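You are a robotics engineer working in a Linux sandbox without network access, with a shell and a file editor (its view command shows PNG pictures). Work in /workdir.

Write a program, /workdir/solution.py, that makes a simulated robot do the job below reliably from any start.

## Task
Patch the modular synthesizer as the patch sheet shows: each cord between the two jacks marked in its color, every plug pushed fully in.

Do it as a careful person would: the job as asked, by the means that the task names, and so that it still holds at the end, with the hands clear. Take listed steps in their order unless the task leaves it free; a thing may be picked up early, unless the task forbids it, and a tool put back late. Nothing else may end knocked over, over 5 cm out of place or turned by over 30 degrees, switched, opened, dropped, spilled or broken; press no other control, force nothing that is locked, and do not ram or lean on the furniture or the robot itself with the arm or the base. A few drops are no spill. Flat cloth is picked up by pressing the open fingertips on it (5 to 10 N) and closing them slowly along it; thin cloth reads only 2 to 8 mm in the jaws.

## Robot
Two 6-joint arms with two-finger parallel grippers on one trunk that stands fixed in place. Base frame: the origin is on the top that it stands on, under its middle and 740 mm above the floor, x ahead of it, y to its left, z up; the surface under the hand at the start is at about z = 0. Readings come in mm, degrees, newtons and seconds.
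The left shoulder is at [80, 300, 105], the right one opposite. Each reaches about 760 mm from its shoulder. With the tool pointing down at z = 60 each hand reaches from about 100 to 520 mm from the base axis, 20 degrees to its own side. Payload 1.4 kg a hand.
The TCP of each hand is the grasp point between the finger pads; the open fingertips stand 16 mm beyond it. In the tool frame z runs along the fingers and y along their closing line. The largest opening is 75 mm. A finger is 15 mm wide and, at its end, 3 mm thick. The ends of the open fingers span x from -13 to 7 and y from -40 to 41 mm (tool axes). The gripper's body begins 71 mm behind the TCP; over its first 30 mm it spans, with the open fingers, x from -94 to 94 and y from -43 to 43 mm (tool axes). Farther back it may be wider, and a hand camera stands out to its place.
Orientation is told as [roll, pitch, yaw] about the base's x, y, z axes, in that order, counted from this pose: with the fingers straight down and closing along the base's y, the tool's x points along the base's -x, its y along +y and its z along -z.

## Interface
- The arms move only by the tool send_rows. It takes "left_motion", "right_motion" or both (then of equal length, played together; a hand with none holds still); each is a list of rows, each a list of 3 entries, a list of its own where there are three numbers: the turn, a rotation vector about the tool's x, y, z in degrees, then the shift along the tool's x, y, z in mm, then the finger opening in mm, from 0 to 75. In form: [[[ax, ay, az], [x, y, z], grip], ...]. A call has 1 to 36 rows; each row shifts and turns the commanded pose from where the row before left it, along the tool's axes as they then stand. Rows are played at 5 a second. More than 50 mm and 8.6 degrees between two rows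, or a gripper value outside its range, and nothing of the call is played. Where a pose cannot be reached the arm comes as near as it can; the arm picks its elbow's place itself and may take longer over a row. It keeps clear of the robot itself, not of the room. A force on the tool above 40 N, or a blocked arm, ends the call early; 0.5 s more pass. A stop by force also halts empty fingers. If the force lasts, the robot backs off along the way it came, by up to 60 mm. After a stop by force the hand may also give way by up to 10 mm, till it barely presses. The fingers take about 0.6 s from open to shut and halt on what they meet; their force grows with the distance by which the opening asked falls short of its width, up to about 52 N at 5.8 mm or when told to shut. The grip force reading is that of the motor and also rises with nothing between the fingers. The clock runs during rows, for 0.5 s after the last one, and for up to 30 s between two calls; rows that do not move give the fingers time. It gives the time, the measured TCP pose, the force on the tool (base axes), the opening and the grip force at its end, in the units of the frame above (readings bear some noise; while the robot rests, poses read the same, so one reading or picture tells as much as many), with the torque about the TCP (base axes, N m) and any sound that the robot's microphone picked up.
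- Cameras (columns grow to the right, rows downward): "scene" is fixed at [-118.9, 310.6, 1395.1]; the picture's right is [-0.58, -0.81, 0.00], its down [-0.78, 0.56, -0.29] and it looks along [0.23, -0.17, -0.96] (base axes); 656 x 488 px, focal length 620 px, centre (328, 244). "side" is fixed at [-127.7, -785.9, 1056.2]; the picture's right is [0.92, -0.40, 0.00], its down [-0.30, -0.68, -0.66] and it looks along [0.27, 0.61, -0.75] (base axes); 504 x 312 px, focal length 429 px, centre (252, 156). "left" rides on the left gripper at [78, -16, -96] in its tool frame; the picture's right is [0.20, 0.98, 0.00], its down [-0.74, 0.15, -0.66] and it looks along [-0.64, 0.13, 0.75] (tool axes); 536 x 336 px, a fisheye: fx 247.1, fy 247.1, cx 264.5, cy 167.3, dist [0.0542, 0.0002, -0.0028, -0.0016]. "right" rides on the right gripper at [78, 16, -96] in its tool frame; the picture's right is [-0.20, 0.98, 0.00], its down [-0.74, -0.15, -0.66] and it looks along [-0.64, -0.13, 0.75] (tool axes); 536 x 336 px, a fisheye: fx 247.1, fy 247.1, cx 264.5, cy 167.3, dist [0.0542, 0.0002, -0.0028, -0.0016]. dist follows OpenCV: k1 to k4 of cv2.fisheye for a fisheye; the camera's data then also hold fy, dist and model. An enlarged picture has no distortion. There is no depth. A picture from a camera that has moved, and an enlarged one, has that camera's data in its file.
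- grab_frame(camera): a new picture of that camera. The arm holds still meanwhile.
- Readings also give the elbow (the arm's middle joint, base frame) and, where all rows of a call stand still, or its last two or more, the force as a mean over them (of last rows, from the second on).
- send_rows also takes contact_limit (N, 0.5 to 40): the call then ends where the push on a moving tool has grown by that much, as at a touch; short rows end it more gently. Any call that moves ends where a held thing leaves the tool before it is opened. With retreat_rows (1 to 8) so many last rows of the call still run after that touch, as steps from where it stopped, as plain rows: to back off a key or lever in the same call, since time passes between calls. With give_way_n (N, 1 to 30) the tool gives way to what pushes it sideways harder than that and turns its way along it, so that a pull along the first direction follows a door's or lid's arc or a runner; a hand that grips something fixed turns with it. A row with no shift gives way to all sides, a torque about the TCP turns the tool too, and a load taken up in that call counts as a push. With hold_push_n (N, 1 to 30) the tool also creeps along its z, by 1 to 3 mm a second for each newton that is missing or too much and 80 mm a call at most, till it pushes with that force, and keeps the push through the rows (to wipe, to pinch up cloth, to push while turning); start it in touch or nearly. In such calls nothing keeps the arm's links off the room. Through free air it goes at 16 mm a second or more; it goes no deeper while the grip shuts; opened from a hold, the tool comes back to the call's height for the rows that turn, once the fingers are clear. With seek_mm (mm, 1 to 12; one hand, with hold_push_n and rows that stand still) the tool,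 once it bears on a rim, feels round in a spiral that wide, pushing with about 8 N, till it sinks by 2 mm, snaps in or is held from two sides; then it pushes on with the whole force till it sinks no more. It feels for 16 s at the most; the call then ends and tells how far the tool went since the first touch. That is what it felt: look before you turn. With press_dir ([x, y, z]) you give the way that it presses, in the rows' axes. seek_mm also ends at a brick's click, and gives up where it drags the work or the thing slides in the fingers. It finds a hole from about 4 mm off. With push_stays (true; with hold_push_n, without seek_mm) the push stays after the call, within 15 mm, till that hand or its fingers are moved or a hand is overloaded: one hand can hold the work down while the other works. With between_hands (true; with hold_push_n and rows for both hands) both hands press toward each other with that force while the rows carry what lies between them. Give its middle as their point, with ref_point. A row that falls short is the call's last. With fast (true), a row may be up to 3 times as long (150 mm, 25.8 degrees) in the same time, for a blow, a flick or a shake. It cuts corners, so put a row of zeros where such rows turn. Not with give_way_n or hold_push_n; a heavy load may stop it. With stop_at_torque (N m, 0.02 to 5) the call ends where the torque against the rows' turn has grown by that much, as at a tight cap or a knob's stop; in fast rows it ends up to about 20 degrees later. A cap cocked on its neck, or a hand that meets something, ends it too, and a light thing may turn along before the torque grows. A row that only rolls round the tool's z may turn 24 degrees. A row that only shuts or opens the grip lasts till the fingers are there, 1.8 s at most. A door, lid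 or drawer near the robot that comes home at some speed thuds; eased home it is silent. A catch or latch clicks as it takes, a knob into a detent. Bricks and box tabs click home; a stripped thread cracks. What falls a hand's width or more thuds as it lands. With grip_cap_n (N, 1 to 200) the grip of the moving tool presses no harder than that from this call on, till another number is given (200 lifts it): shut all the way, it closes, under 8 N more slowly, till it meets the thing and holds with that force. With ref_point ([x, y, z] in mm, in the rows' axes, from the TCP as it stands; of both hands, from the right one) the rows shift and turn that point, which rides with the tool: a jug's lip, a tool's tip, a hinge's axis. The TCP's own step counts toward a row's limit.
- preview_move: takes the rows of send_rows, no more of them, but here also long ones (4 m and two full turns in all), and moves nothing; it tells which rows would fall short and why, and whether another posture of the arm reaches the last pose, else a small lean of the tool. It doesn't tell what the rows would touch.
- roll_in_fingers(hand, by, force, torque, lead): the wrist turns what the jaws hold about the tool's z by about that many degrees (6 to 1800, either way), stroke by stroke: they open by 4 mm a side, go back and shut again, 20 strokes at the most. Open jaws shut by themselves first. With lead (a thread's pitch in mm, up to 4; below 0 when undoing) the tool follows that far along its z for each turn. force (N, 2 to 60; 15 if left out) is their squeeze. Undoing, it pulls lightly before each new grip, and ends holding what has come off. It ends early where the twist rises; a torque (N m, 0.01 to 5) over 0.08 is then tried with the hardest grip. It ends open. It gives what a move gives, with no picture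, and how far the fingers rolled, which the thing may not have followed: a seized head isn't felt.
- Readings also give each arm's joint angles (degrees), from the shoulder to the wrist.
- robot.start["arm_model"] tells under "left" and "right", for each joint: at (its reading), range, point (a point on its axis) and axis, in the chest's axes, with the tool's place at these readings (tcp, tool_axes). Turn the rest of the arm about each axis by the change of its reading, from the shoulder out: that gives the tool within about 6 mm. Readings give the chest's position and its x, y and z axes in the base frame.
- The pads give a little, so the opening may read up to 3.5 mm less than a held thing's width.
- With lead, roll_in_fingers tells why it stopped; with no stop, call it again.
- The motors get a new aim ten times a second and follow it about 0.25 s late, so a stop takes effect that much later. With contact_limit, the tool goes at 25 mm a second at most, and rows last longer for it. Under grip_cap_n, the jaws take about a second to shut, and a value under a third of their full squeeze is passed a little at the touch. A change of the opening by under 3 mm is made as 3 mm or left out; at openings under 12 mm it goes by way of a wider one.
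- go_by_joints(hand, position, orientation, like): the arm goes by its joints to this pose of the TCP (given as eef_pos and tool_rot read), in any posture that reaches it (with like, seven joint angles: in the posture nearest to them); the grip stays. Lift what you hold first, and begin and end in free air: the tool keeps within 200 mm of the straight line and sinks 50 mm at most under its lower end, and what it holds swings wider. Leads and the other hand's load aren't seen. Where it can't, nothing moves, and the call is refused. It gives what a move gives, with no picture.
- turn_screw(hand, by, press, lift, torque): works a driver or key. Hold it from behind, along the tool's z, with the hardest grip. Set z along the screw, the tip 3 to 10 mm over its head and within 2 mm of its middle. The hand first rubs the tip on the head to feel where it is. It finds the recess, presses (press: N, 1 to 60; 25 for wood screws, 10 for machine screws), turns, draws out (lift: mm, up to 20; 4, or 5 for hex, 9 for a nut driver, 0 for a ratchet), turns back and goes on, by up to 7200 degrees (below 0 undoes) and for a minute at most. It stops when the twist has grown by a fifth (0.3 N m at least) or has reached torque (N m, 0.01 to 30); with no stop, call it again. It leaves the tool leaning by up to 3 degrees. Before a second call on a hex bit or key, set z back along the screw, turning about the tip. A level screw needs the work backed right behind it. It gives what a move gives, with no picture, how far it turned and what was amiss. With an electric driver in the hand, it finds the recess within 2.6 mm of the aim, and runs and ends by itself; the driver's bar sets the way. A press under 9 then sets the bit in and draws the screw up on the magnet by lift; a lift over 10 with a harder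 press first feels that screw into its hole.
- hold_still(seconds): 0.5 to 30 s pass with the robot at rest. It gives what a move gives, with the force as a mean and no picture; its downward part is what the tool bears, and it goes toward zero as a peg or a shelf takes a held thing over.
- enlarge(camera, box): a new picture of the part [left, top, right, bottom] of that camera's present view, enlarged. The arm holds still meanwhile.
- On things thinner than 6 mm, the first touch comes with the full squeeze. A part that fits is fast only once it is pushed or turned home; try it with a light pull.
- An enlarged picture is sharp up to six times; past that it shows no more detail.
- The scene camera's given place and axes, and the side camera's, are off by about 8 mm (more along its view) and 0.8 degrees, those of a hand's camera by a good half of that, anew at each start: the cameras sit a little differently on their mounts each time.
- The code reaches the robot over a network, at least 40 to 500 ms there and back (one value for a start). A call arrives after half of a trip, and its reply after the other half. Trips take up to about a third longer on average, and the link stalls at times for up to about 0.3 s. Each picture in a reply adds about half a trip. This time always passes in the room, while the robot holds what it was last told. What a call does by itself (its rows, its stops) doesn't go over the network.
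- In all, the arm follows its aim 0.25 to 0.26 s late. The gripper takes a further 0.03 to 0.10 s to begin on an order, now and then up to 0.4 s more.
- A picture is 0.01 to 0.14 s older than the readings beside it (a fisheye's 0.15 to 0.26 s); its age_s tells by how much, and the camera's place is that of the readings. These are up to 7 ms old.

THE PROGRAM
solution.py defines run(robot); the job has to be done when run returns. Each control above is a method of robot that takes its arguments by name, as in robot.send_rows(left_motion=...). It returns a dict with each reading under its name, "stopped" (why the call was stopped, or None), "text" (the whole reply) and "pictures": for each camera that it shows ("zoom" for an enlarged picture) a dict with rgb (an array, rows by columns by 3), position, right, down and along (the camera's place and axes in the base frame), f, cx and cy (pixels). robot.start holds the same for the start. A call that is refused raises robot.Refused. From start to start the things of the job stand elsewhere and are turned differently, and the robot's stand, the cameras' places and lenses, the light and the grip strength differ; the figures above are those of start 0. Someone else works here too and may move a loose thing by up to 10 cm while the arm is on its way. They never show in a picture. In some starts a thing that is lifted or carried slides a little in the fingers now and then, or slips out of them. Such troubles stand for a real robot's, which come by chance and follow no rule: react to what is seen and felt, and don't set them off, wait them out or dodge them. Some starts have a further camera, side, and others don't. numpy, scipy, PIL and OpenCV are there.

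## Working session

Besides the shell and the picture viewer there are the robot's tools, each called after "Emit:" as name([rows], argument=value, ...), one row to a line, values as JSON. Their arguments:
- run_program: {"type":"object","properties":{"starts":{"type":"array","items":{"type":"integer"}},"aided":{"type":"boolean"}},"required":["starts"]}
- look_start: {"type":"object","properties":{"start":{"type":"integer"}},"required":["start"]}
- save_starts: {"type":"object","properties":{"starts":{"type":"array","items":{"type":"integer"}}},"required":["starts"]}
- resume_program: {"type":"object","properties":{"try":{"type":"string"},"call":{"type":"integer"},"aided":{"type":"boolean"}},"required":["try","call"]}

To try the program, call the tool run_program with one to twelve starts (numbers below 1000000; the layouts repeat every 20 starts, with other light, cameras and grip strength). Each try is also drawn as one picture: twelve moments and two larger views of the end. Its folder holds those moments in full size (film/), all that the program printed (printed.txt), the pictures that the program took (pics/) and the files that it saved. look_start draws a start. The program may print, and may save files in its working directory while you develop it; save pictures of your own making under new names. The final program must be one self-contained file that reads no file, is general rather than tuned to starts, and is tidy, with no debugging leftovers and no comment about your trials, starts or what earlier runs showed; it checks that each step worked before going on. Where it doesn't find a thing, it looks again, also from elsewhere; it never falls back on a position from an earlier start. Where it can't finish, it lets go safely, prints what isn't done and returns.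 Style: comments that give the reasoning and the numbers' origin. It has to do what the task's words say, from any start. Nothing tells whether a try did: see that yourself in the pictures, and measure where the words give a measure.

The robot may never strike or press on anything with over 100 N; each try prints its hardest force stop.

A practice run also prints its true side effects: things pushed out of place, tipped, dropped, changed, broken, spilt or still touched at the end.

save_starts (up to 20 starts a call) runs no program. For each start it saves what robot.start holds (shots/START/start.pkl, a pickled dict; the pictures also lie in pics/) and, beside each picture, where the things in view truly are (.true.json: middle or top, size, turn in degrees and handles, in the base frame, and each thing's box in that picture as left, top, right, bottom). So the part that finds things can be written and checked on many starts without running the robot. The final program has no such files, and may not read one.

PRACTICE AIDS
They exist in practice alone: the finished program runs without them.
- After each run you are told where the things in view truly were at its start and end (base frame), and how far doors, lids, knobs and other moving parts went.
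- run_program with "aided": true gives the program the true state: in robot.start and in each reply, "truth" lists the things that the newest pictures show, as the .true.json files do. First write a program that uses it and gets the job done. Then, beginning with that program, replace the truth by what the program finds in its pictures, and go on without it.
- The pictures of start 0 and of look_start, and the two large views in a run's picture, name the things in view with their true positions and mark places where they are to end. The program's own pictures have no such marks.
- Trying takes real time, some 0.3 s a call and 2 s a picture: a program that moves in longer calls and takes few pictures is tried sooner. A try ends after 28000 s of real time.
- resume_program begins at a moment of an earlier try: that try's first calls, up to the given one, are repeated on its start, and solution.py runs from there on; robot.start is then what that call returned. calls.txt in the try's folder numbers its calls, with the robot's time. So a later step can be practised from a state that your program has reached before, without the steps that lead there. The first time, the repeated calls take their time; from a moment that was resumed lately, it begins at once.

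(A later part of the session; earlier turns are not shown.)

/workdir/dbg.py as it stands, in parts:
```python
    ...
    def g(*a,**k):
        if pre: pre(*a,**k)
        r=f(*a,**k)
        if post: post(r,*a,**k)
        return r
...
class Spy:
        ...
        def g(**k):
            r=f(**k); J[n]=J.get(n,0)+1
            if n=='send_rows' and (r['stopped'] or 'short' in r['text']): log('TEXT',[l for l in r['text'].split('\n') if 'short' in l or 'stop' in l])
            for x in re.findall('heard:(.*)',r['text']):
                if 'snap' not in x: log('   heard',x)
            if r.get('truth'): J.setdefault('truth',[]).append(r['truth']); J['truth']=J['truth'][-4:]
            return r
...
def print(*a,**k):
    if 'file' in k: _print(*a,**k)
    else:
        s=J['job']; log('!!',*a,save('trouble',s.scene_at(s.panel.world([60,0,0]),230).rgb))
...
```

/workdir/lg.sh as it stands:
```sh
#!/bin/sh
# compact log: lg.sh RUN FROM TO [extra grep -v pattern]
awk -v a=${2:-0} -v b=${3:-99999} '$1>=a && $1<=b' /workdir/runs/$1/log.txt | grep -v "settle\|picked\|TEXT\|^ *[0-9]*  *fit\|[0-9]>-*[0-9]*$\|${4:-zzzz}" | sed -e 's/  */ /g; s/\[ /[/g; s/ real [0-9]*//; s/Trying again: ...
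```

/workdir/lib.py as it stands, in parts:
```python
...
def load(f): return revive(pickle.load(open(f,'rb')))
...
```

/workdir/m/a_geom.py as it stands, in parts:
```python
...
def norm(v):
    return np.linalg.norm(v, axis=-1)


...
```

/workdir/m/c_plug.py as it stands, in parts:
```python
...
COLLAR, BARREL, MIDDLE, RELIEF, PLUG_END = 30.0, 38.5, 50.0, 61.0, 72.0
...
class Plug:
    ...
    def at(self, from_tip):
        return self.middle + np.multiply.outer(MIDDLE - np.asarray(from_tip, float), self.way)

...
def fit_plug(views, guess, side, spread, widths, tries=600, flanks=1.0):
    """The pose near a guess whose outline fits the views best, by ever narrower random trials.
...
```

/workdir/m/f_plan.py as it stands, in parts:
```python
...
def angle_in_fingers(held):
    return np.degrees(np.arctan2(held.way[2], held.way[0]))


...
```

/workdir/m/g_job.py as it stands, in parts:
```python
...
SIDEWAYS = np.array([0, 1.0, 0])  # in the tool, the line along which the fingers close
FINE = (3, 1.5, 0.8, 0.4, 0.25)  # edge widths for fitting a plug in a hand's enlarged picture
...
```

```bash
cd /workdir && for r in 303 308 317; do echo "== $r"; sh lg.sh 024_start$r | sed 's/close [0-9]* [^|]*/close/g' | cut -c1-420; done
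```

```text
== 303
|cal [6, 6] [258.1 133 61 ]
111  1 12/12 r[9 -345 -45] az179 z11 r[9 -305 -45] az179 z11|pick r|held 4 [-4 8] a19|held 5 [-7 12] a66 s0.33 a19 T[1]/1|enter 15|b0|t2.5|t8.5|e 10.5|e 17.2|az 180
230  7 11/11 r[44 -292 -45] az240 z11|pick r|held 10 [-3 4] a16 s0.31 a17|held 11 [-7 10] a66 T[5]/5|enter 4|b0|t1.2|t9.6|e 16.7|az 200
347  13 10/10|reach 15|back 11.5 14|took l [-1 6] az 181|enter 0|back 1.0 15|t2.6|t8.1|e 8.0|e 15.5|az 210|Pn3 27.0 snap|b0|SEATED 0
454  17 10/10|reach 4|back 12.25 18|took l [-3 9] az 180|enter 10|b0|t1.3|t10.9|e 13.3|e 17.4|az 180|Pn4 29.4 snap|b0|SEATED 10
558  21 10/10 y[10 265 -45] az180 z10 y[10 225 -45] az175 z10|pick l|held 24 [-3 11] a31 s0.34 a29|held 25 [-5 13] a68 s0.32 a31 T[0]/0|enter 1|b0|t1.6|t9.6|e 14.2|e 17.5|az 201|Pn5 29.9 snap|b0|SEATED 1
686  28 9/9 y[67 226 -45] az160 z10|pick l|held 31 [-3 10] a7 s0.34 a9|held 32 [-6 13] a62 s0.31 a7 T[5]/4|enter 12|back -1.25 33|t2.7|t-0.1|t-0.4|t8.5|e 8.7|e 17.2|az 180|Pn3 28.4 snap|b0|SEATED 12
837  35 8/8 g[10 345 -45] az174 z9 g[9 305 -45] az176 z9|pick l|close|close|held 40 [-4 11] a26|held 41 [-5 13] a67 s0.30 a26 T[0]/0|enter 8|back 2.0 42|t2.1|t10.1|e 12.4|e 16.6|az 200
956  43 7/7 g[64 251 -45] az141 z10|pick l|held 46 [-5 13] a-11|held 47 [-8 12] a73 T[7]/7|enter 15|back 1.25 48|t2.5|t8.5|e 15.9|az 180|Pn3 28.3 snap|b0|SEATED 15
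1087  50 6/6|reach 8|back 12.0 51|took l [-3 6] a65 s0.00 az 200|enter 4|b0|t1.5|t-0.1|t-0.2|t10.1|e 15.0|b0|az 180|e 15.6|Pn4 28.5 snap|b0|SEATED 4
1201  55 6/6 o[9 -425 -45] az178 z9 o[9 -385 -45] az179 z8|pick r|held 58 [-5 10] a18|held 59 [-8 14] a68 T[1]/1|enter 5|b0|t3.3|t8.9|e 10.3|e 18.1|az 190|Pn3 28.4 snap|b0|SEATED 5
1338  62 5/5 o[146 -245 -45] az267 z9|pick l|!! the orange plug cannot be taken like this 64
1380  65 5/5 o[145 -244 -47] az267 z10|pick r|held 68 [-5 12] a-7|held 69 [-8 18] a64 T[2]/3|enter 14|b0|t4.9|t-0.1|t0.3|t8.3|e 11.4|e 16.8|az 179
1525  71 4/4|reach 14|back 12.0 72|took l [-2 7] az 180|enter 11|b0|t2.9|t0.2|t-0.1|t10.2|e 13.8|e 17.0|az 180|Pn3 28.6 snap|b0|SEATED 11
1637  75 4/4 b[10 425 -45] az174 z11 b[10 385 -45] az177 z10|pick l|held 78 [-4 10] a28 s0.30 a29|held 79 [-6 13] a68 s0.34 a28 T[1]/0|enter 2|back 1.25 80|t2.6|t8.5|e 13.1|e 16.5|az 179|Pn2 23.2|back 4.75 81|!! the plug is not home in front jack 3 82
1762  83 3/3 b[121 286 -45] az105 z12|pick l|held 86 [-5 9] a8 s0.30 a9|held 87 [-9 12] a68 s0.31 a8 T[2]/1|enter 14|b0|t4.2|t-1.0|t-0.3|t9.5|e 10.0|e 16.3|az 180|Pn3 28.3 snap|b0|SEATED 14
1918  90 2/2|reach 2|back 5.25 91|Pn3 30.3 snap|b0|SEATED 2
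1967  93 2/2 p[8 -225 -45] az184 z9 p[9 -265 -45] az178 z9|pick r|held 96 [-5 12] a26 s0.30 a27|held 97 [-8 13] a66 T[]/1|enter 6|back -1.5 98|t0.9|t9.4|e 16.2|az 180|Pn3 28.1 snap|b0|SEATED 6
2092  100 1/1 p[48 -231 -45] az194 z8|pick l|held 103 [-3 11] a-3 s0.30 a-1|held 104 [-7 15] a66 T[]/2|enter 3|b0|t2.8|t-0.4|t-0.2|t9.2|e 13.6|e 17.0|az 180|Pn3 28.9 snap|b0|SEATED 3
2251  107 0/0|inspect 0|b0|inspect 1|inspect 2|b0|inspect 10|b0|inspect 3|b0|inspect 11|b0|inspect 4|b0|inspect 12|b0|inspect 5|b0|inspect 6|b0|inspect 14|b0|inspect 15|b0|!! All cords are patched and all plugs are home 119|END seated 12 previews 48
== 308
|cal [6, 6] [264.4 178.4 61 ]
119  1 12/12 r[10 -345 -45] az180 z11 r[10 -305 -45] az179 z11|pick r|held 4 [-4 9] a28|held 5 [-5 9] a69 s0.30 a28 T[2]/3|enter 15|b0|t1.8|t7.1|e 7.0|e 12.5|e 17.1|az 180
261  7 11/11 r[93 -285 -45] az239 z12|pick r|held 10 [-4 11] a3|held 11 [-9 16] a65 s0.30 a3 T[2]/3|enter 5|b0|t4.0|t9.1|e 16.7|az 201
399  13 10/10|reach 15|back 11.25 14|took l [-2 5] az 181|enter 0|b0|t1.0|t8.1|e 7.5|e 16.2|az 140|Pn3 28.0 snap|back -1.0 16|SEATED 0
518  17 10/10|reach 5|back 12.75 18|took l [-3 5] az 180|enter 10|b0|t1.4|t10.0|e 10.5|e 17.2|az 190|Pn3 28.6 snap|b0|SEATED 10
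633  21 10/10 y[10 225 -45] az177 z9 y[10 264 -45] az175 z8|pick l|held 24 [-4 12] a17|held 25 [-7 14] a66 T[1]/1|enter 1|b0|t1.8|t9.0|e 9.6|e 16.3|az 210|Pn3 28.1 snap|b0|SEATED 1
776  28 9/9 y[93 223 -45] az156 z7|pick l|held 31 [-2 13] a5 s0.30 a6|held 32 [-7 19] a58 T[9]/10|enter 12|back -1.5 33|t5.6|t6.6|e 6.1|e 5.0|e 3.5|e 12.3|e 27.6|back None 34|az 181|grip w=0.0 az 182|GONE 12|!! the yellow plug in back jack 5 was not gripped 35
937  36 9/9 y[75 -4 7] az209 z2|pick l|close|close|!! the yellow plug cannot be taken like this 40
975  41 9/9 y[91 -7 8] az243 z8|!! a yellow plug cannot be reached 42
975  43 9/9 y[70 4 -10] az216 z2|DRAW OUT yellow|reach 1|b0|heard pop|took l [-1 6] az 210|lay left y[60 260 -45] az180 r0
1065  45 10/10 y[42 272 -45] az182 z9 y[70 4 -10] az216 z2|pick l|held 48 [-4 10] a19|held 49 [-5 12] a16 T[96]/52|held 50 [-10 13] a46 T[110]/21|held 51 [-12 17] a35 T[110]/32|held 52 [-15 20] a78 s0.09 a35 T[109]/12|enter 12|back None 53|t13.8|missed: the tip is not where it was seen|!! the yellow plug would not go into back jack 5 54|lay left y[205 30 -45] az100 r0
1265  55 9/10 y[196 44 -45] az117 z4|close|pick l|held 59 [-3 9] a29 s0.00 w0.0 a29|!! the yellow plug is not in the fingers as it should be 60
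1338  61 9/10 y[196 48 -45] az116 z7|close|pick l|heard thud|held 65 [-3 9] a11 s0.00 w3.9 a11|!! the yellow plug is not in the fingers as it should be 66
1407  67 10/10 y[190 72 -45] az184 z2 y[223 62 -45] az318 z-1|pick l|held 70 [-2 12] a23|held 71 [-5 15] a77 T[8]/8|enter 12|b0|t1.8|t10.4|e 15.7|az 180|Pn6 24.5|back 4.0 73|!! the plug is not home in back jack 5 74
1556  75 9/9 y[12 -7 7] az132 z3|pick l|close|close|held 80 [7 15] a33 s0.15 w11.8 a12|!! the left arm stopped (fell short) 81
1625  82 9/9 y[22 -10 7] az304 z3|pick l back|close 84|close|!! the yellow plug is not as it was seen 86
1668  87 9/9 b[10 385 -45] az176 z11 b[10 425 -45] az176 z10|pick l|held 90 [-2 9] a25|held 91 [-5 11] a66 T[1]/1|enter 2|back -1.25 92|t1.3|t11.4|e 15.2|b0|az 200|e 14.9|e 16.4|Pn5 27.3 snap|b0|SEATED 2
1833  95 8/8 b[55 331 -45] az91 z10|pick l|held 98 [-6 9] a31|held 99 [-11 16] a61 T[4]/7|enter 14|back 1.0 100|t5.3|t8.5|e 8.4|e 16.6|az 180|Pn3 28.1 snap|b0|SEATED 14
1992  102 7/7 o[10 -426 -45] az181 z4 o[10 -386 -45] az180 z4|pick r|held 105 [-5 10] a30|held 106 [-10 18] a64 T[1]/3|enter 7|back -4.25 107|missed: the plug has slid in the fingers|held 108 [-7 20] a60 s0.30 a64 T[4]/6|enter 7|back 1.25 109|t5.7|t0.2|t0.3|t9.1|e 9.6|e 17.6|az 170
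2174  110 6/6 o[78 -268 -45] az234 z5|pick l|held 113 [-2 11] a11|held 114 [-4 12] a63 T[4]/3|enter 11|b0|t0.8|t-0.3|t0.4|t1.4|t1.4|t3.3|e 2.0|e 0.9|e -0.2|e 3.0|e 3.8|b0|missed: the plug did not go into back jack 4|held 117 [-2 9] a22 T[45]/45|held 118 [-4 11] a66 T[3]/1|enter 11|b0|t0.6|t7.4|e 6.5|e 15.4|b0|az 180|e 15.3|Pn5 28.8 snap|b0|SEATED 11
2484  122 5/5|reach 7|back 10.75 123|took l [-1 5] az 180|enter 5|b0|t1.6|t9.4|e 10.0|e 17.1|az 180|Pn3 28.8 snap|b0|SEATED 5
2603  126 5/5 p[12 -265 -45] az180 z7 p[10 -225 -45] az178 z6|pick r|held 129 [-5 10] a25|held 130 [-7 12] a66 T[]/1|enter 6|back 1.25 131|t1.1|t9.3|e 17.0|az 180|Pn3 30.1 snap|b0|SEATED 6
2752  133 4/4 p[62 -243 -45] az205 z6|pick l|held 136 [-4 12] a-5|held 137 [-7 13] a65 T[]/3|enter 3|b0|t1.8|t9.7|e 15.4|b0|az 190|e 16.6|Pn3 28.2 snap|b0|SEATED 3
2907  141 3/3 g[10 344 -45] az172 z10 g[10 305 -45] az176 z10|pick l|held 144 [-2 10] a27|held 145 [-6 15] a66 T[0]/0|enter 9|back -1.0 146|t3.9|t0.7|t6.8|e 6.3|e 8.3|e 16.4|az 200
3062  147 2/2 g[140 258 -45] az107 z8|pick l|held 150 [-3 10] a19|held 151 [-6 12] a66 T[2]/1|enter 15|b0|t2.2|t0.0|t-0.2|t9.6|e 15.5|b0|az 180|e 16.0|Pn3 27.3 snap|b0|SEATED 15
3232  155 1/1|reach 9|back 12.25 156|took l [-2 6] az 200|enter 4|b0|t2.0|t-0.3|t-0.7|t9.2|e 12.2|e 16.4|az 179|Pn4 28.4 snap|b0|SEATED 4
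3357  159 1/1 y[15 2 7] az140 z0|pick l|close|close 162|held 164 [-3 9] a-22 s0.00 w3.9 a-22|!! the yellow plug is not in the fingers as it should be 165
3415  166 1/1 y[31 -27 7] az281 z-2|DRAW OUT yellow|reach 12|back 10.75 167|heard pop|took l [-4 4] a68 s0.00 az 120|lay left y[60 300 -45] az180 r0
3488  168 2/2 y[81 328 -45] az252 z10 y[-79 174 -45] az172 z3|pick l|held 171 [-1 6] a30|held 172 [-5 9] a81 T[14]/14|enter 1|back 2.25 173|t1.5|t13.5|e 16.0|az 200|Pn3 28.1 snap|b0|SEATED 1
3632  175 1/1 y[-93 222 -45] az132 z8|pick l|held 178 [-2 11] a-10|held 179 [-3 11] a60 T[12]/6|enter 12|back -1.0 180|t1.1|t6.2|e 6.1|e 7.3|e 6.6|e 22.0|back None 181|az 182|Pn6 32.2|back None 182|!! the plug is not home in back jack 5 183
3811  184 0/0|reach 12|back None 185|grip w=0.0 az 210|GONE 12|!! the yellow plug in back jack 5 was not gripped 186
3855  187 1/1 y[57 -7 7] az174 z7|pick l|held 190 [-3 9] a32 s0.00 w17.1 a32|!! the yellow plug is not in the fingers as it should be 191|lay left y[10 260 -45] az180 r0
3922  192 1/1 y[94 87 7] az225 z8|DRAW OUT yellow|reach 1|b0|heard pop|took l [-2 8] az 210|lay left y[60 300 -45] az180 r0
3987  194 2/2 y[11 309 -45] az7 z9 y[113 324 -45] az283 z2|pick l|held 197 [-2 10] a14|held 198 [-5 12] a70 T[0]/2|enter 1|b0|t0.3|t0.7|t4.6|e 3.0|e 2.0|e 0.4|e 4.8|e 7.9|b0|missed: the plug did not go into front jack 2|held 201 [-5 13] a19 T[50]/49|held 202 [-9 19] a63 T[3]/4|enter 1|back -1.25 203|t4.4|t8.8|e 8.0|e 17.3|az 210|Pn4 28.6 snap|b0|SEATED 1
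4257  205 1/1 y[93 222 -45] az187 z6|pick l|held 208 [-3 9] a9 s0.00 w0.0 a9|!! the yellow plug is not in the fingers as it should be 209
4312  210 1/1 y[78 196 7] az273 z4|pick l|close|close|held 215 [-3 9] a12 s0.00 w0.0 a12|!! the yellow plug is not in the fingers as it should be 216
4364  217 1/1 y[78 197 7] az274 z3|pick l|close|close|held 222 [-3 9] a4 s0.00 w3.9 a4|!! the yellow plug is not in the fingers as it should be 223
4419  224 0/1|DRAW OUT yellow|reach 1|b0|heard pop|took l [-1 7] az 210|lay left y[60 300 -45] az180 r0
4485  226 2/2 y[91 315 -45] az227 z8 y[104 300 -45] az203 z1|pick l|close|close|!! the yellow plug is not as it was seen 230
4518  231 2/2 y[92 315 -45] az228 z13 y[123 300 -45] az11 z4|pick l|held 234 [-5 12] a15|held 235 [-7 13] a63 T[5]/4|enter 1|b0|t1.2|t8.5|e 8.9|e 16.8|az 110|Pn3 28.6 snap|b0|SEATED 1
4670  238 1/1 y[143 148 7] az247 z-2|pick l|close|close|!! the yellow plug is not as it was seen 242
4706  243 1/1 y[166 184 -45] az88 z3|pick l|close|close|!! the yellow plug is not as it was seen 247
4746  248 1/1 y[152 168 -45] az109 z1|pick l|close|close|!! the yellow plug is not as it was seen 252
4785  253 1/1 y[152 167 -45] az4 z1|DRAW OUT yellow|reach 1|b0|grip w=16.8 az 210|grip w=16.8 az 210|grip w=16.5 az 210|!! the yellow plug in front jack 2 was not gripped 255
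4862  256 1/1 y[152 167 -45] az4 z1|pick l back|close|close|!! the yellow plug is not as it was seen 260
4904  261 1/1 y[142 142 7] az118 z3|pick l|close|close|!! the yellow plug is not as it was seen 265
4941  266 1/1 y[178 149 -45] az324 z6|pick l back|held 269 [-2 8] -0,-180 a-163|lay left y[10 320 -45] az140 r0
5021  270 1/1 y[-43 278 -45] az186 z9|pick l|held 273 [-7 10] a28|held 274 [-7 13] a71 T[4]/2|enter 12|back 2.5 275|t2.6|t-0.4|t-0.4|t10.3|e 15.1|b0|az 180|e 15.7|Pn3 27.0 snap|back -1.75 277|SEATED 12
5188  278 0/0|inspect 0|inspect 1|b0|inspect 2|b0|inspect 10|b0|inspect 3|b0|inspect 11|b0|inspect 4|b0|inspect 12|b0|inspect 5|b0|inspect 6|b0|inspect 14|b0|inspect 15|b0|!! All cords are patched and all plugs are home 290|END seated 12 previews 116
== 317
|cal [6, 6] [233.1 66.5 61 ]
122  1 12/12 r[9 -346 -45] az184 z10 r[8 -305 -45] az180 z10|pick r|held 4 [-7 9] a31|held 5 [-7 9] a69 s0.32 a31 T[3]/3|enter 15|b0|t2.8|t0.9|t0.5|t-0.4|t9.9|e 11.9|e 16.6|az 180
239  7 11/11 r[86 -269 -45] az231 z11|pick r|held 10 [-4 8] a13 s0.30 a12|held 11 [-9 14] a65 T[1]/2|enter 10|back -3.75 12|missed: the plug has slid in the fingers|held 13 [-6 15] a66 T[2]/1|enter 10|back 3.5 14|missed: the plug has slid in the fingers|held 15 [-6 10] a66 T[3]/2|enter 10|b0|t1.7|t1.2|t0.0|t8.9|e 16.0|az 220|Pn4 30.6 snap|b0|SEATED 10
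418  18 10/10|reach 15|back 13.0 19|!! the plug did not come out of back jack 8 20
469  21 10/10|reach 15|back 13.0 22|!! in row 6 (left hand): the arm was blocked|lay left r[205 90 -45] az100 r0
535  24 11/11 r[196 97 -45] az244 z12|pick l|held 27 [-4 11] a29 s0.36 a31|held 28 [-7 14] a63 T[6]/4|enter 0|b0|t1.1|t8.5|e 9.0|e 16.1|az 230|Pn4 28.8 snap|b0|SEATED 0
663  31 10/10 y[9 225 -45] az177 z9 y[9 264 -45] az182 z8|pick l|held 34 [-4 9] a32 s0.32 a31|held 35 [-7 13] a67 T[2]/2|enter 1|back 1.25 36|t3.0|t9.3|e 13.3|e 16.7|az 180|Pn3 28.3 snap|b0|SEATED 1
781  38 9/9 y[83 225 -45] az161 z9|pick l|held 41 [-3 12] a2|held 42 [-5 13] a64 T[4]/2|enter 12|back 1.0 43|t0.7|t8.9|e 7.8|e 17.7|az 180|Pn3 28.8 snap|b0|SEATED 12
901  45 8/8 g[9 305 -45] az183 z8 g[9 344 -45] az179 z8|pick l|held 48 [-6 9] a31|held 49 [-11 16] a67 T[1]/1|enter 8|b0|t5.9|t9.6|e 9.7|e 17.4|az 190
1002  51 7/7 g[98 278 -45] az116 z9|pick l|held 54 [-2 10] a-11|held 55 [-5 14] a67 T[1]/0|enter 15|b0|t0.5|t9.0|e 16.7|az 180|Pn3 29.1 snap|b0|SEATED 15
1127  58 6/6|reach 8|back 10.75 59|took l [-2 6] a65 s0.00 az 190|enter 4|back 1.25 60|t1.6|t-0.2|t-0.0|t10.0|e 14.5|e 17.0|az 180|Pn3 28.7 snap|b0|SEATED 4
1228  62 6/6 o[10 -386 -45] az186 z7 o[9 -425 -45] az179 z7|pick r|held 65 [-5 10] a30|held 66 [-9 15] a70 T[3]/3|enter 7|back -1.5 67|t5.7|t9.2|e 9.4|e 17.5|az 181
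1332  68 5/5 o[96 -286 -45] az275 z8|pick r|held 71 [-1 3] a18|held 72 [-9 11] a65 T[2]/2|enter 11|back 2.0 73|t3.3|t8.8|e 11.0|e 18.5|az 190|Pn3 31.1 snap|b0|SEATED 11
1460  75 4/4|reach 7|back 10.5 76|took l [-4 6] az 183|enter 5|b0|t2.3|t-0.3|t-0.5|t8.5|e 11.7|e 16.4|az 160|Pn3 27.8 snap|b0|SEATED 5
1566  79 4/4 b[9 425 -45] az176 z9 b[9 385 -45] az183 z9|pick l|held 82 [-5 10] a29|held 83 [-8 15] a66 T[1]/0|enter 2|b0|t3.9|t10.2|e 10.1|e 16.3|az 180|Pn3 28.4 snap|b0|SEATED 2
1674  86 3/3 b[130 271 -45] az102 z9|pick l|held 89 [-3 8] a9|held 90 [-8 13] a58 s0.31 a9 T[9]/9|enter 14|b0|t3.8|t0.7|t-1.0|t7.4|e 7.1|e 15.2|back 1.25 92|az 181|e 16.5|Pn3 27.8 snap|b0|SEATED 14
1808  94 2/2 p[8 -226 -45] az181 z8 p[9 -265 -45] az181 z7|pick r|held 97 [-4 11] a29 s0.31 a28|held 98 [-7 14] a66 T[]/1|enter 6|b0|t3.4|t0.7|t0.3|t9.4|e 14.9|e 17.5|az 200|Pn3 28.9 snap|b0|SEATED 6
1938  101 1/1 p[93 -228 -45] az206 z8|pick r|held 104 [-4 14] a7 s0.31 a9|held 105 [-8 19] a64 T[]/5|enter 3|b0|t5.2|t-0.0|t0.0|t8.7|e 15.6|az 181|Pn3 28.6 snap|b0|SEATED 3
2068  108 0/0|inspect 0|no bearings|back -1.25 109|inspect 1|b0|inspect 2|b0|inspect 10|b0|inspect 3|b0|inspect 11|b0|inspect 4|b0|inspect 12|b0|inspect 5|b0|inspect 6|b0|inspect 14|b0|inspect 15|b0|!! All cords are patched and all plugs are home 121|END seated 12 previews 80
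```

```bash
cd /workdir && for r in 311; do echo "== $r"; sh lg.sh 024_start$r | sed 's/close [0-9]* [^|]*/close/g' | cut -c1-380; done; echo == 315;  sh lg.sh 024_start315 0 2000 | sed 's/close [0-9]* [^|]*/close/g' | cut -c1-380
```

```text
== 311
|cal [6, 6] [258.3 232.8 61 ]
104  1 12/12 r[9 -345 -45] az179 z7 r[9 -305 -45] az179 z6|pick l|held 4 [-4 10] a26|held 5 [-5 11] a67 T[0]/0|enter 15|b0|t2.4|t0.6|t0.8|t9.6|e 11.8|e 16.9|az 180
236  7 11/11 r[80 -273 -44] az246 z8|pick l|held 10 [-5 13] a9|held 11 [-11 19] a61 s0.31 a9 T[6]/8|enter 0|back 1.5 12|t4.5|t1.3|t0.3|t9.3|e 9.5|e 15.7|az 140|Pn4 29.0 snap|b0|SEATED 0
390  14 10/10|reach 15|back 10.75 15|took l [-2 5] az 179|enter 10|back -1.0 16|t2.6|t0.6|t0.4|t8.8|e 9.9|e 16.8|az 210|Pn4 28.6 snap|b0|SEATED 10
496  18 10/10 y[11 225 -45] az175 z9 y[11 265 -45] az175 z8|pick l|held 21 [-6 12] a30 s0.30 a28|held 22 [-7 13] a66 T[1]/1|enter 1|b0|t2.2|t9.8|e 13.7|e 16.7|az 260|Pn4 28.9 snap|b0|SEATED 1
612  25 9/9 y[71 228 -45] az157 z9|pick l|held 28 [-1 11] a0 s0.30 a0|held 29 [-7 18] a64 T[3]/4|enter 12|b0|t3.1|t0.9|t0.5|t8.2|e 8.1|e 17.2|az 191|Pn3 29.8 snap|back -1.5 31|SEATED 12
746  32 8/8 g[10 305 -45] az175 z9 g[12 344 -45] az173 z8|pick l|held 35 [-6 12] a30|held 36 [-10 19] a64 T[1]/4|enter 8|back 1.5 37|t5.8|t1.5|t1.6|t9.3|e 10.6|e 18.0|az 160
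866  38 7/7 g[88 272 -45] az111 z8|pick l|held 41 [-3 7] a21|held 42 [-8 10] a60 T[8]/7|enter 15|b0|t1.6|t0.3|t0.2|t8.9|e 9.4|e 17.2|az 180|Pn4 28.5 snap|b0|SEATED 15
1008  45 6/6|reach 8|back 11.25 46|took l [-4 7] az 161|enter 4|b0|t2.7|t8.9|e 9.4|e 17.5|az 190|Pn3 28.7 snap|b0|SEATED 4
1103  49 6/6 o[11 -426 -45] az181 z-0 o[11 -386 -45] az180 z-0|pick r|held 52 [-3 9] a26|held 53 [-5 12] a67 T[1]/0|enter 7|b0|t0.4|t9.5|e 16.3|az 190
1201  55 4/5|close|pick r|close 58|close|!! the orange plug is not as it was seen 60
1241  61 5/5 o[118 -281 -44] az267 z4|pick r|close 63|close 64|!! the orange plug is not as it was seen 65
1277  66 4/5|close|close|close|close|pick l|close|close|!! the orange plug cannot be taken like this 74
1379  75 5/5 o[277 -96 -45] az69 z-1|DRAW OUT orange|reach 7|back 12.0 76|took l [-3 7] az 209|lay left o[60 300 -45] az180 r0
1446  77 6/6 o[-48 381 -45] az155 z8 o[45 324 -45] az352 z6|pick l|close|close|held 82 [-2 14] a30|held 83 [-4 15] a53 T[15]/13|enter 11|b0|t2.0|t5.3|e 4.2|e 5.3|e 7.2|e 6.2|e 5.4|back 1.25 85|missed: the plug did not go into back jack 4|held 86 [-4 14] a62 T[6]/4|enter 11|back 1.0 87|t1.3|t6.6|e 4.8|e 6.7|e 16.7|az 200|Pn3 28.2 snap|b0|SEATED 11
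1656  89 5/5 o[40 264 -45] az146 z9|pick l|held 92 [-3 13] a12|held 93 [-3 11] a70 T[2]/2|enter 5|back 4.0 94|missed: the plug has slid in the fingers|held 95 [-4 7] a70 T[2]/3|enter 5|b0|t1.4|t13.5|e 15.3|b0|az 180|e 14.8|e 16.5|Pn5 28.2 snap|b0|SEATED 5
1805  99 4/4 b[10 385 -45] az173 z9 b[10 424 -45] az174 z8|pick l|held 102 [-3 11] a29|held 103 [-6 14] a66 T[0]/1|enter 2|back -2.0 104|t3.4|t-0.1|t-0.3|t9.5|e 13.3|e 15.9|az 109|Pn3 27.7 snap|no bearings|b0|SEATED 2
1942  106 3/3 b[129 242 -45] az115 z8|pick l|held 109 [-1 12] a-16 s0.30 a-13|held 110 [-5 15] a57 T[10]/9|enter 14|b0|t3.3|t5.9|e 5.5|e 6.2|e 5.4|e 14.1|e 24.0|back None 112|az 181|grip w=0.0 az 181|GONE 14|!! the blue plug in back jack 7 was not gripped 113
2078  114 3/3 b[90 -90 7] az151 z11|pick l|held 117 [2 10] a-21|held 118 [3 18] a52 s0.06 a-21 T[140]/14|enter 14|back None 119|t14.3|missed: the tip is not where it was seen|held 120 [6 16] a14 T[140]/52|held 121 [10 17] a-9 T[141]/76|held 122 [3 15] a55 s0.08 a-9 T[141]/12|enter 14|back None 123|t15.4|missed: the tip is not where it was seen|!! the blue plug would not go into
2261  125 3/3 b[-21 220 -45] az238 z11|pick l|held 128 [-6 10] a17 s0.35 a28|!! in row 4 (left hand): the held thing left the tool|!! in row 6 (left hand): the force on the tool passed its limit at 40 N|PANEL MOVED [260.9 232.5 61 ]
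2332  131 2/3|DRAW OUT blue|reach 2|b0|heard pop|took l [-3 4] az 251|lay left b[60 300 -45] az180 r0
2396  133 3/4 b[43 286 -45] az51 z9|close|close|close 136|close 137|close 138|close 139|close 140|close 141|close 142|close 143|close 144|close 145|close 146|close 147|pick l back|held 150 [1 10] -1,-180 a180|lay left b[10 320 -45] az160 r0
2556  151 3/4 b[22 341 -45] az123 z9|close|close|close 154|close 155|close 156|close 157|close 158|close 159|close 160|close 161|close 162|close 163|close 164|close 165|close 166|pick l|held 169 [-3 11] a20|!! in row 2 (left hand): the held thing left the tool
2736  171 4/4 b[-80 231 -45] az105 z9 b[205 166 -45] az102 z8|pick l|held 174 [1 12] a27 s0.31 a28|!! in row 4 (left hand): the held thing left the tool
2804  176 4/4 b[173 113 -45] az114 z11 b[-85 219 -45] az108 z9|pick l|held 179 [-1 12] a24 s0.35 a41|!! in row 4 (left hand): the held thing left the tool
2872  181 4/4 b[-85 183 -45] az92 z12 b[182 18 -45] az66 z9|pick l|held 184 [-2 12] a29 s0.34 a28|!! in row 4 (left hand): the held thing left the tool
2941  186 4/4 b[-85 171 -45] az96 z11 b[182 15 -44] az65 z10|pick l|held 189 [-2 7] a17 s0.33 a19|!! in row 4 (left hand): the held thing left the tool
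3018  191 4/4 b[-86 165 -45] az91 z12 b[177 44 -45] az90 z5|pick l|held 194 [3 12] a36 s0.34 a39|held 195 [-2 13] a29 s0.35 a39|!! in row 4 (left hand): the held thing left the tool
3099  197 4/4 p[12 -264 -45] az180 z4 p[11 -224 -45] az181 z2|pick r|held 200 [-3 9] a24|held 201 [-6 12] a66 T[]/6|enter 6|back 1.25 202|t0.3|t9.3|e 17.2|az 200|Pn3 29.8 snap|b0|SEATED 6
3216  204 3/3 p[7 -248 -45] az216 z6|pick l|held 207 [-4 11] a-2|held 208 [-8 16] a64 T[]/3|enter 3|no bearings|b0|t4.4|t-0.0|t0.3|t8.3|e 10.1|e 16.9|az 101|Pn4 28.1 snap|b0|SEATED 3
3363  211 2/2 b[-80 112 -45] az94 z10 b[165 16 -45] az110 z6|pick l|held 214 [-3 9] a23 s0.39 a25|!! in row 4 (left hand): the held thing left the tool
3430  216 2/2 b[-82 116 -45] az84 z10 b[181 41 -45] az116 z7|pick l|held 219 [-1 14] a28 s0.36 a36|!! in row 4 (left hand): the held thing left the tool|PANEL MOVED [257.6 232 61 ]
3505  221 2/2 b[-93 107 -45] az90 z9 b[136 127 7] az94 z4|pick l|close|close|!! the blue plug is not as it was seen 225
3537  226 2/2 b[-93 107 -45] az90 z9 b[153 128 -45] az265 z5|pick l|!! in row 4 (left hand): the held thing left the tool
3585  230 2/2 b[-88 102 -45] az95 z8 b[164 124 -46] az277 z8|pick l|held 233 [-7 6] a30 s0.04 a31|!! the blue plug was not taken as it should be 234|lay left b[10 260 -45] az180 r0
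3645  235 2/2 b[17 262 -45] az181 z10 b[-105 119 -45] az209 z9|pick l|held 238 [-10 4] a17|held 239 [-13 7] a4|held 240 [-6 5] a-1 s0.33 a4 T[69]/69|held 241 [-8 11] a66 T[2]/2|enter 2|b0|t2.5|t1.0|t-0.2|t10.3|e 12.8|e 15.8|az 111|Pn4 28.1 snap|b0|SEATED 2
3831  244 1/1 b[-81 181 -45] az234 z9|pick l|held 247 [-5 15] a31|!! in row 1 (left hand): the held thing left the tool
3890  249 1/1 b[189 118 -45] az212 z6|pick l|held 252 [-4 11] a14|held 253 [-8 18] a72 T[6]/2|enter 14|b0|t5.3|t6.4|e 4.7|e 6.3|e 9.8|e 9.0|e 7.9|back 2.75 255|missed: the plug did not go into back jack 7|held 256 [-7 13] a83 T[16]/17|enter 14|back 1.25 257|t0.5|t9.1|e 15.5|az 180|Pn3 27.3 snap|b0|SEATED 14
4072  259 0/0|inspect 0|b0|inspect 1|inspect 2|b0|inspect 10|b0|inspect 3|b0|inspect 11|b0|inspect 4|b0|inspect 12|b0|inspect 5|b0|inspect 6|b0|inspect 14|b0|inspect 15|b0|!! All cords are patched and all plugs are home 271|END seated 12 previews 227
== 315
|cal [6, 5] [249 235.3 61 ]
111  1 12/12 r[9 -345 -45] az179 z11 r[9 -305 -45] az178 z11|pick r|held 4 [-2 9] a30|held 5 [-3 14] a70 s0.34 a30 T[1]/2|enter 15|b0|t0.6|t-0.3|t-0.6|t-0.4|t-0.0|t0.1|t0.2|t-0.3|missed: the plug did not find back jack 8|held 7 [-3 15] a69 s0.33 a71 T[1]/2|enter 15|b0|t1.2|t8.6|e 16.0|az 190
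320  9 11/11 r[71 -274 -45] az224 z11|pick l|held 12 [-6 11] a11|held 13 [-10 15] a60 s0.33 a11 T[11]/8|enter 0|b0|t3.4|t7.1|e 6.2|e 8.7|e 15.3|b0|az 141|e 16.3|Pn4 28.0 snap|b0|SEATED 0
489  17 10/10|reach 15|back 12.0 18|took l [-2 5] az 180|enter 10|back -1.75 19|t2.9|t8.8|e 9.7|e 16.1|az 210|Pn4 28.8 snap|b0|SEATED 10
596  21 10/10 y[9 225 -45] az178 z9 y[9 265 -45] az174 z8|pick l|held 24 [-4 11] a26|held 25 [-8 16] a66 T[2]/2|enter 1|b0|t3.7|t1.8|t-0.2|t9.5|e 10.0|e 15.8|az 250|Pn4 28.7 snap|b0|SEATED 1
750  28 9/9 y[65 234 -45] az156 z9|pick l|held 31 [-2 11] a-4 s0.32 a1|held 32 [-7 14] a68 T[0]/1|enter 12|b0|t1.0|t10.5|e 15.5|b0|az 180|e 16.9|Pn3 28.3 snap|b0|SEATED 12
885  36 8/8 g[9 345 -45] az178 z9 g[9 306 -45] az176 z9|pick l|held 39 [-4 9] a31|held 40 [-5 12] a70 T[2]/3|enter 8|b0|t2.5|t-0.1|t-0.1|t9.7|e 12.1|e 16.2|az 160
1026  42 7/7 g[85 286 -45] az120 z9|pick l|held 45 [-3 10] a2|held 46 [-7 13] a61 T[7]/6|enter 15|b0|t1.8|t-0.0|t0.1|t8.2|e 8.8|e 17.0|az 180|Pn4 27.8 snap|b0|SEATED 15
1181  49 6/6|reach 8|back 12.0 50|took l [-2 5] az 160|enter 4|heard pop|back 1.5 51|t1.9|t8.8|e 9.3|e 16.9|az 190|Pn3 28.3 snap|b0|SEATED 4|inspect 0|back None 53|back None 54|back None 55|GONE 0
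1309  56 7/7 r[33 -36 7] az358 z12|pick l back|held 59 [-3 9] 0,-180 a-179 s0.00 w9.9 a-179|!! the red plug is not in the fingers as it should be 60|lay left r[10 260 -45] az160 r0|heard pop|!! the left arm stopped (fell short) 61|PANEL MOVED [243.7 287.2 61 ]|inspect 10|no bearings|back None 62|no bearings|back None 63|no bearings|back None 64|GONE 10|inspect 1|no bearings|bac
1478  77 11/12 r[41 53 7] az46 z9 r[41 170 7] az100 z2|pick l|close|close 80|!! the red plug is not as it was seen 81
1520  82 11/12 r[40 53 7] az44 z9 r[42 172 6] az257 z1|pick l|!! the red plug cannot be taken like this 84
1555  85 12/12 r[38 59 7] az34 z9 r[48 158 -8] az254 z5|pick l back|held 88 [-1 8] 2,180 a-177 s0.13 w14.1 a179|lay left r[10 260 -45] az160 r0|!! in row 16 (left hand): the held thing left the tool
1624  90 12/12 r[37 69 7] az29 z11 r[26 65 7] az22 z6|pick l back|!! the red plug cannot be taken like this 92
1665  93 11/12 r[40 72 0] az26 z13 r[42 172 7] az254 z4|pick l|close|close|!! the red plug is not as it was seen 97
1702  98 11/12 y[-14 223 -45] az306 z5|close|pick l|close|close|!! the yellow plug is not as it was seen 103
1750  104 12/12 y[95 268 -45] az66 z2 y[-28 153 8] az52 z1|pick l back|close|close|!! the yellow plug is not as it was seen 108
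1790  109 12/12 y[8 194 7] az69 z6 y[-35 171 -45] az94 z6|pick l back|close|close|!! in row 7 (left hand): the force on the tool passed its limit at 42 N
1854  115 12/12 y[-14 227 -45] az121 z2 y[-28 152 7] az56 z0|pick l|close 117|close|!! the yellow plug is not as it was seen 119
1901  120 12/12 y[-26 144 -45] az104 z5 y[-28 152 7] az56 z1|pick l back|close|close|!! the yellow plug is not as it was seen 124
1941  125 12/12 y[-26 144 -45] az104 z5 y[-36 172 -45] az94 z3|!! a yellow plug cannot be reached 126
1941  127 12/12 o[120 -420 -45] az192 z8 o[129 -459 -45] az194 z7|pick r
```

```bash
cd /workdir && cat > t10.py <<'E'
from lib import *
d=load(sorted(glob.glob('runs/024_start303/k*_survey.pkl'))[1])
for t in d['truth'][-1][:16]: print(t)
E
python3 t10.py | cut -c1-330; cat var.py; cat build.sh; head -c 1500 runs/024_start303/calls.txt
```

```text
{'name': 'red patch cord', 'centre': [377.0, -54.0, 93.0], 'corners': [[447.0, -36.0, 88.0], [445.0, -28.0, 111.0], [306.0, -24.0, 113.0], [315.0, -144.0, 25.0]], 'top_z': 141.0}
{'name': 'red patch plug', 'centre': [307.0, -24.0, 79.0], 'size': [14.0, 14.0, 72.0], 'yaw': -83.0, 'tilt': 1, 'foot_top_z': [43.0, 115.0]}
{'name': 'red patch plug', 'centre': [298.0, -173.0, 18.0], 'size': [14.0, 14.0, 72.0], 'yaw': -8.0, 'tilt': 79, 'foot_top_z': [2.0, 34.0]}
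{'name': 'yellow patch cord', 'centre': [384.0, 375.0, 12.0], 'corners': [[455.0, 353.0, 11.0], [455.0, 398.0, 11.0], [290.0, 395.0, 16.0], [290.0, 355.0, 16.0]], 'top_z': 16.0}
{'name': 'yellow patch plug', 'centre': [256.0, 395.0, 16.0], 'size': [14.0, 14.0, 72.0], 'yaw': -90.0, 'tilt': 90, 'foot_top_z': [9.0, 23.0]}
{'name': 'yellow patch plug', 'centre': [256.0, 355.0, 16.0], 'size': [14.0, 14.0, 72.0], 'yaw': -90.0, 'tilt': 90, 'foot_top_z': [9.0, 23.0]}
{'name': 'blue patch cord', 'centre': [384.0, 535.0, 12.0], 'corners': [[459.0, 554.0, 11.0], [290.0, 555.0, 16.0], [290.0, 515.0, 16.0], [452.0, 507.0, 11.0]], 'top_z': 16.0}
{'name': 'blue patch plug', 'centre': [256.0, 555.0, 16.0], 'size': [14.0, 14.0, 72.0], 'yaw': -90.0, 'tilt': 90, 'foot_top_z': [9.0, 23.0]}
{'name': 'blue patch plug', 'centre': [256.0, 515.0, 16.0], 'size': [14.0, 14.0, 72.0], 'yaw': -90.0, 'tilt': 90, 'foot_top_z': [9.0, 23.0]}
{'name': 'green patch cord', 'centre': [384.0, 455.0, 12.0], 'corners': [[455.0, 433.0, 11.0], [456.0, 479.0, 11.0], [290.0, 475.0, 16.0], [290.0, 435.0, 16.0]], 'top_z': 16.0}
{'name': 'green patch plug', 'centre': [256.0, 475.0, 16.0], 'size': [14.0, 14.0, 72.0], 'yaw': -90.0, 'tilt': 90, 'foot_top_z': [9.0, 23.0]}
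{'name': 'green patch plug', 'centre': [256.0, 435.0, 16.0], 'size': [14.0, 14.0, 72.0], 'yaw': -90.0, 'tilt': 90, 'foot_top_z': [9.0, 23.0]}
{'name': 'orange patch cord', 'centre': [384.0, -275.0, 12.0], 'corners': [[455.0, -297.0, 11.0], [455.0, -252.0, 11.0], [290.0, -255.0, 16.0], [290.0, -295.0, 16.0]], 'top_z': 16.0}
{'name': 'orange patch plug', 'centre': [256.0, -255.0, 16.0], 'size': [14.0, 14.0, 72.0], 'yaw': -90.0, 'tilt': 90, 'foot_top_z': [9.0, 23.0]}
{'name': 'orange patch plug', 'centre': [256.0, -295.0, 16.0], 'size': [14.0, 14.0, 72.0], 'yaw': -90.0, 'tilt': 90, 'foot_top_z': [9.0, 23.0]}
{'name': 'purple patch cord', 'centre': [384.0, -115.0, 12.0], 'corners': [[455.0, -137.0, 11.0], [455.0, -92.0, 11.0], [290.0, -95.0, 16.0], [290.0, -135.0, 16.0]], 'top_z': 16.0}
def VARIANT(s): pass
#!/bin/sh
cd /workdir
if [ "$1" = final ]; then cat m/*.py > solution.py; else cat m/*.py dbg.py var.py > solution.py; fi
python3 -c "compile(open('solution.py').read(),'s','exec')"
1 0.9 s go_by_joints
2 1.9 s go_by_joints
3 7.8 s send_rows
4 14.2 s send_rows
5 14.5 s grab_frame
6 15.1 s enlarge
7 15.6 s enlarge
8 18.7 s send_rows
9 24.5 s send_rows
10 26.2 s send_rows
11 26.5 s grab_frame
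12 31.8 s send_rows
13 32.1 s grab_frame
14 38.5 s send_rows
15 38.8 s grab_frame
16 44.9 s send_rows
17 45.1 s grab_frame
18 48.9 s send_rows
19 49.1 s grab_frame
20 52.9 s send_rows
21 53.2 s grab_frame
22 56.2 s send_rows
23 63.2 s send_rows
24 64.2 s go_by_joints
25 65.8 s send_rows
26 73.8 s send_rows
27 76.5 s send_rows
28 78.3 s send_rows
29 78.5 s grab_frame
30 83.5 s send_rows
31 83.8 s grab_frame
32 88.8 s send_rows
33 89.0 s grab_frame
34 92.9 s send_rows
35 93.2 s grab_frame
36 96.7 s send_rows
37 96.9 s grab_frame
38 100.3 s send_rows
39 100.6 s grab_frame
40 102.8 s send_rows
41 110.1 s send_rows
42 111.1 s go_by_joints
43 111.3 s enlarge
44 112.4 s enlarge
45 113.5 s enlarge
46 114.0 s enlarge
47 114.3 s enlarge
48 114.8 s enlarge
49 128.8 s send_rows
50 133.8 s send_rows
51 136.0 s send_rows
52 136.2 s enlarge
53 138.2 s send_rows
54 138.4 s enlarge
55 141.1 s send_rows
56 142.7 s send_rows
57 142.9 s enlarge
58 145.0 s send_rows
59 146.8 s send_rows
60 150.1 s send_rows
61 151.8 s send_rows
62 152.0 s enlarge
63 156.0 s send_rows
64 158.4 s send_rows
65 160.2 s send_rows
66 162.2 s send_rows
67 163.6 s send_rows
68 165.0 s send_rows
69 166.4 s send_rows
70 168.2 s send_rows
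71 169.8 s send_rows
72 171.4 s send_rows
73 173.0 s send_rows
74 174.6 s send
```

```bash
cd /workdir && cat > t11.py <<'E'
# constrained re-fit of the held plug in the pictures taken over the jack
from lib import *
for run in sorted(glob.glob('runs/024_start3*')):
    out=[]
    for f in sorted(glob.glob(run+'/k*_back.pkl')):
        d=load(f); v=d['views'][0]; g=d['fit']
        if norm(g.middle)>60 or int(f.split('/k')[1][:3])>125: continue
        r=d['r']
        g2=Plug(g.colour,g.at(MIDDLE+(r or 0)),g.way)
        fit=fit_plug([v],g2,SIDEWAYS,[1.5,0.3,0.3,0.3,4],FINE[1:],300,flanks=0)
        out.append('%s:%s %+.1f %+.1f s%.2f'%(f.split('/k')[1][:3],r,angle_in_fingers(fit)-angle_in_fingers(g),(fit.middle-g.middle)@g.way,fit.score))
    print(run,' | '.join(out))
E
python3 t11.py
```

```text
runs/024_start303 006:-0.5 -0.0 +0.6 s0.33 | 012:0.5 +0.2 +0.0 s0.27 | 015:1.0 -1.0 -0.4 s0.21 | 019:-0.25 -0.1 +0.3 s0.30 | 026:-0.75 -4.7 +0.5 s0.28 | 033:-1.25 +5.6 +1.0 s0.31 | 042:2.0 -0.2 -2.2 s0.24 | 048:1.25 +0.2 -1.2 s0.26 | 052:-0.5 +2.9 +0.5 s0.28 | 053:0.25 +8.5 -0.2 s0.20 | 060:0.75 -1.1 -0.9 s0.24 | 070:-0.75 -0.1 +0.6 s0.28 | 073:-0.25 +0.7 +0.4 s0.24 | 080:1.25 +2.0 -1.1 s0.31 | 088:-0.25 -0.2 +0.2 s0.27 | 098:-1.5 -0.4 +1.2 s0.27 | 105:-0.75 -3.5 +0.7 s0.29
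runs/024_start308 006:-0.5 -1.2 +0.2 s0.34 | 012:0.0 -0.4 -0.3 s0.27 | 015:0.5 -3.0 -0.7 s0.30 | 019:-0.75 +1.3 +0.8 s0.31 | 026:-0.5 -0.1 +0.3 s0.28 | 033:-1.5 -2.4 +1.7 s0.28 | 034:None -3.6 +0.1 s0.10 | 053:None -1.9 -1.3 s0.14 | 072:-0.5 +0.2 -0.2 s0.24 | 092:-1.25 -0.2 +1.2 s0.29 | 093:0.0 +5.4 -0.0 s0.22 | 100:1.0 +1.8 -1.2 s0.27 | 107:-4.25 -5.4 +3.9 s0.32 | 109:1.25 -0.9 -1.3 s0.27 | 115:-0.5 -0.2 +0.4 s0.29 | 116:0.75 -9.0 -0.8 s0.21 | 119:0.5 -3.6 -0.8 s0.28 | 120:0.0 -0.7 -0.1 s0.25 | 124:0.25 -5.6 -0.7 s0.24
runs/024_start311 006:0.25 +1.4 -0.4 s0.37 | 012:1.5 -0.3 -1.7 s0.32 | 016:-1.0 -6.7 +0.9 s0.32 | 023:-0.75 -0.9 -0.0 s0.21 | 030:-0.5 +2.3 +1.1 s0.25 | 037:1.5 -3.6 -2.0 s0.26 | 043:0.0 -0.2 -0.1 s0.31 | 047:-0.5 -0.8 +0.1 s0.27 | 054:0.5 -0.1 -0.7 s0.30 | 084:0.5 +0.1 -0.1 s0.28 | 085:1.25 +1.6 -0.9 s0.19 | 087:1.0 -0.3 -0.8 s0.24 | 094:4.0 -0.3 -4.1 s0.29 | 096:-0.5 -5.5 +0.5 s0.27 | 097:-0.25 +0.9 +0.1 s0.22 | 104:-2.0 +0.1 +1.7 s0.40 | 111:-0.5 +0.0 +0.3 s0.32 | 112:None -10.3 -6.2 s0.16 | 119:None -1.8 -0.4 s0.09 | 123:None +6.4 -5.2 s0.15
runs/024_start315 006:-0.25 -6.3 +0.2 s0.38 | 008:0.5 -7.8 -0.7 s0.34 | 014:0.25 -4.1 -0.3 s0.29 | 015:0.5 +2.4 -0.8 s0.20 | 019:-1.75 -0.3 +1.9 s0.32 | 026:-0.25 -4.1 +0.6 s0.25 | 033:0.0 +0.2 -0.2 s0.26 | 034:-0.25 +0.0 -0.2 s0.22 | 041:0.0 -8.1 -0.5 s0.23 | 047:0.25 -0.6 -0.4 s0.28 | 051:1.5 -5.1 -1.7 s0.17
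runs/024_start317 006:0.0 -0.1 -0.0 s0.37 | 012:-3.75 -1.0 +3.6 s0.26 | 014:3.5 +1.2 -3.6 s0.34 | 016:-0.5 -4.2 +0.1 s0.26 | 029:0.0 -0.7 -0.1 s0.28 | 036:1.25 +0.1 -1.2 s0.27 | 043:1.0 -0.1 -1.2 s0.28 | 050:0.0 +0.2 -0.1 s0.26 | 056:0.25 +0.2 -0.4 s0.32 | 060:1.25 +0.8 -1.0 s0.20 | 067:-1.5 -4.5 +1.4 s0.28 | 073:2.0 -0.1 -1.6 s0.27 | 077:0.25 -0.5 -0.5 s0.28 | 084:0.5 +0.7 -0.5 s0.31 | 091:-0.75 +0.5 +0.5 s0.29 | 092:1.25 +5.5 -1.1 s0.24 | 099:0.0 +2.1 -0.3 s0.28 | 106:0.0 +3.3 -0.0 s0.25
```

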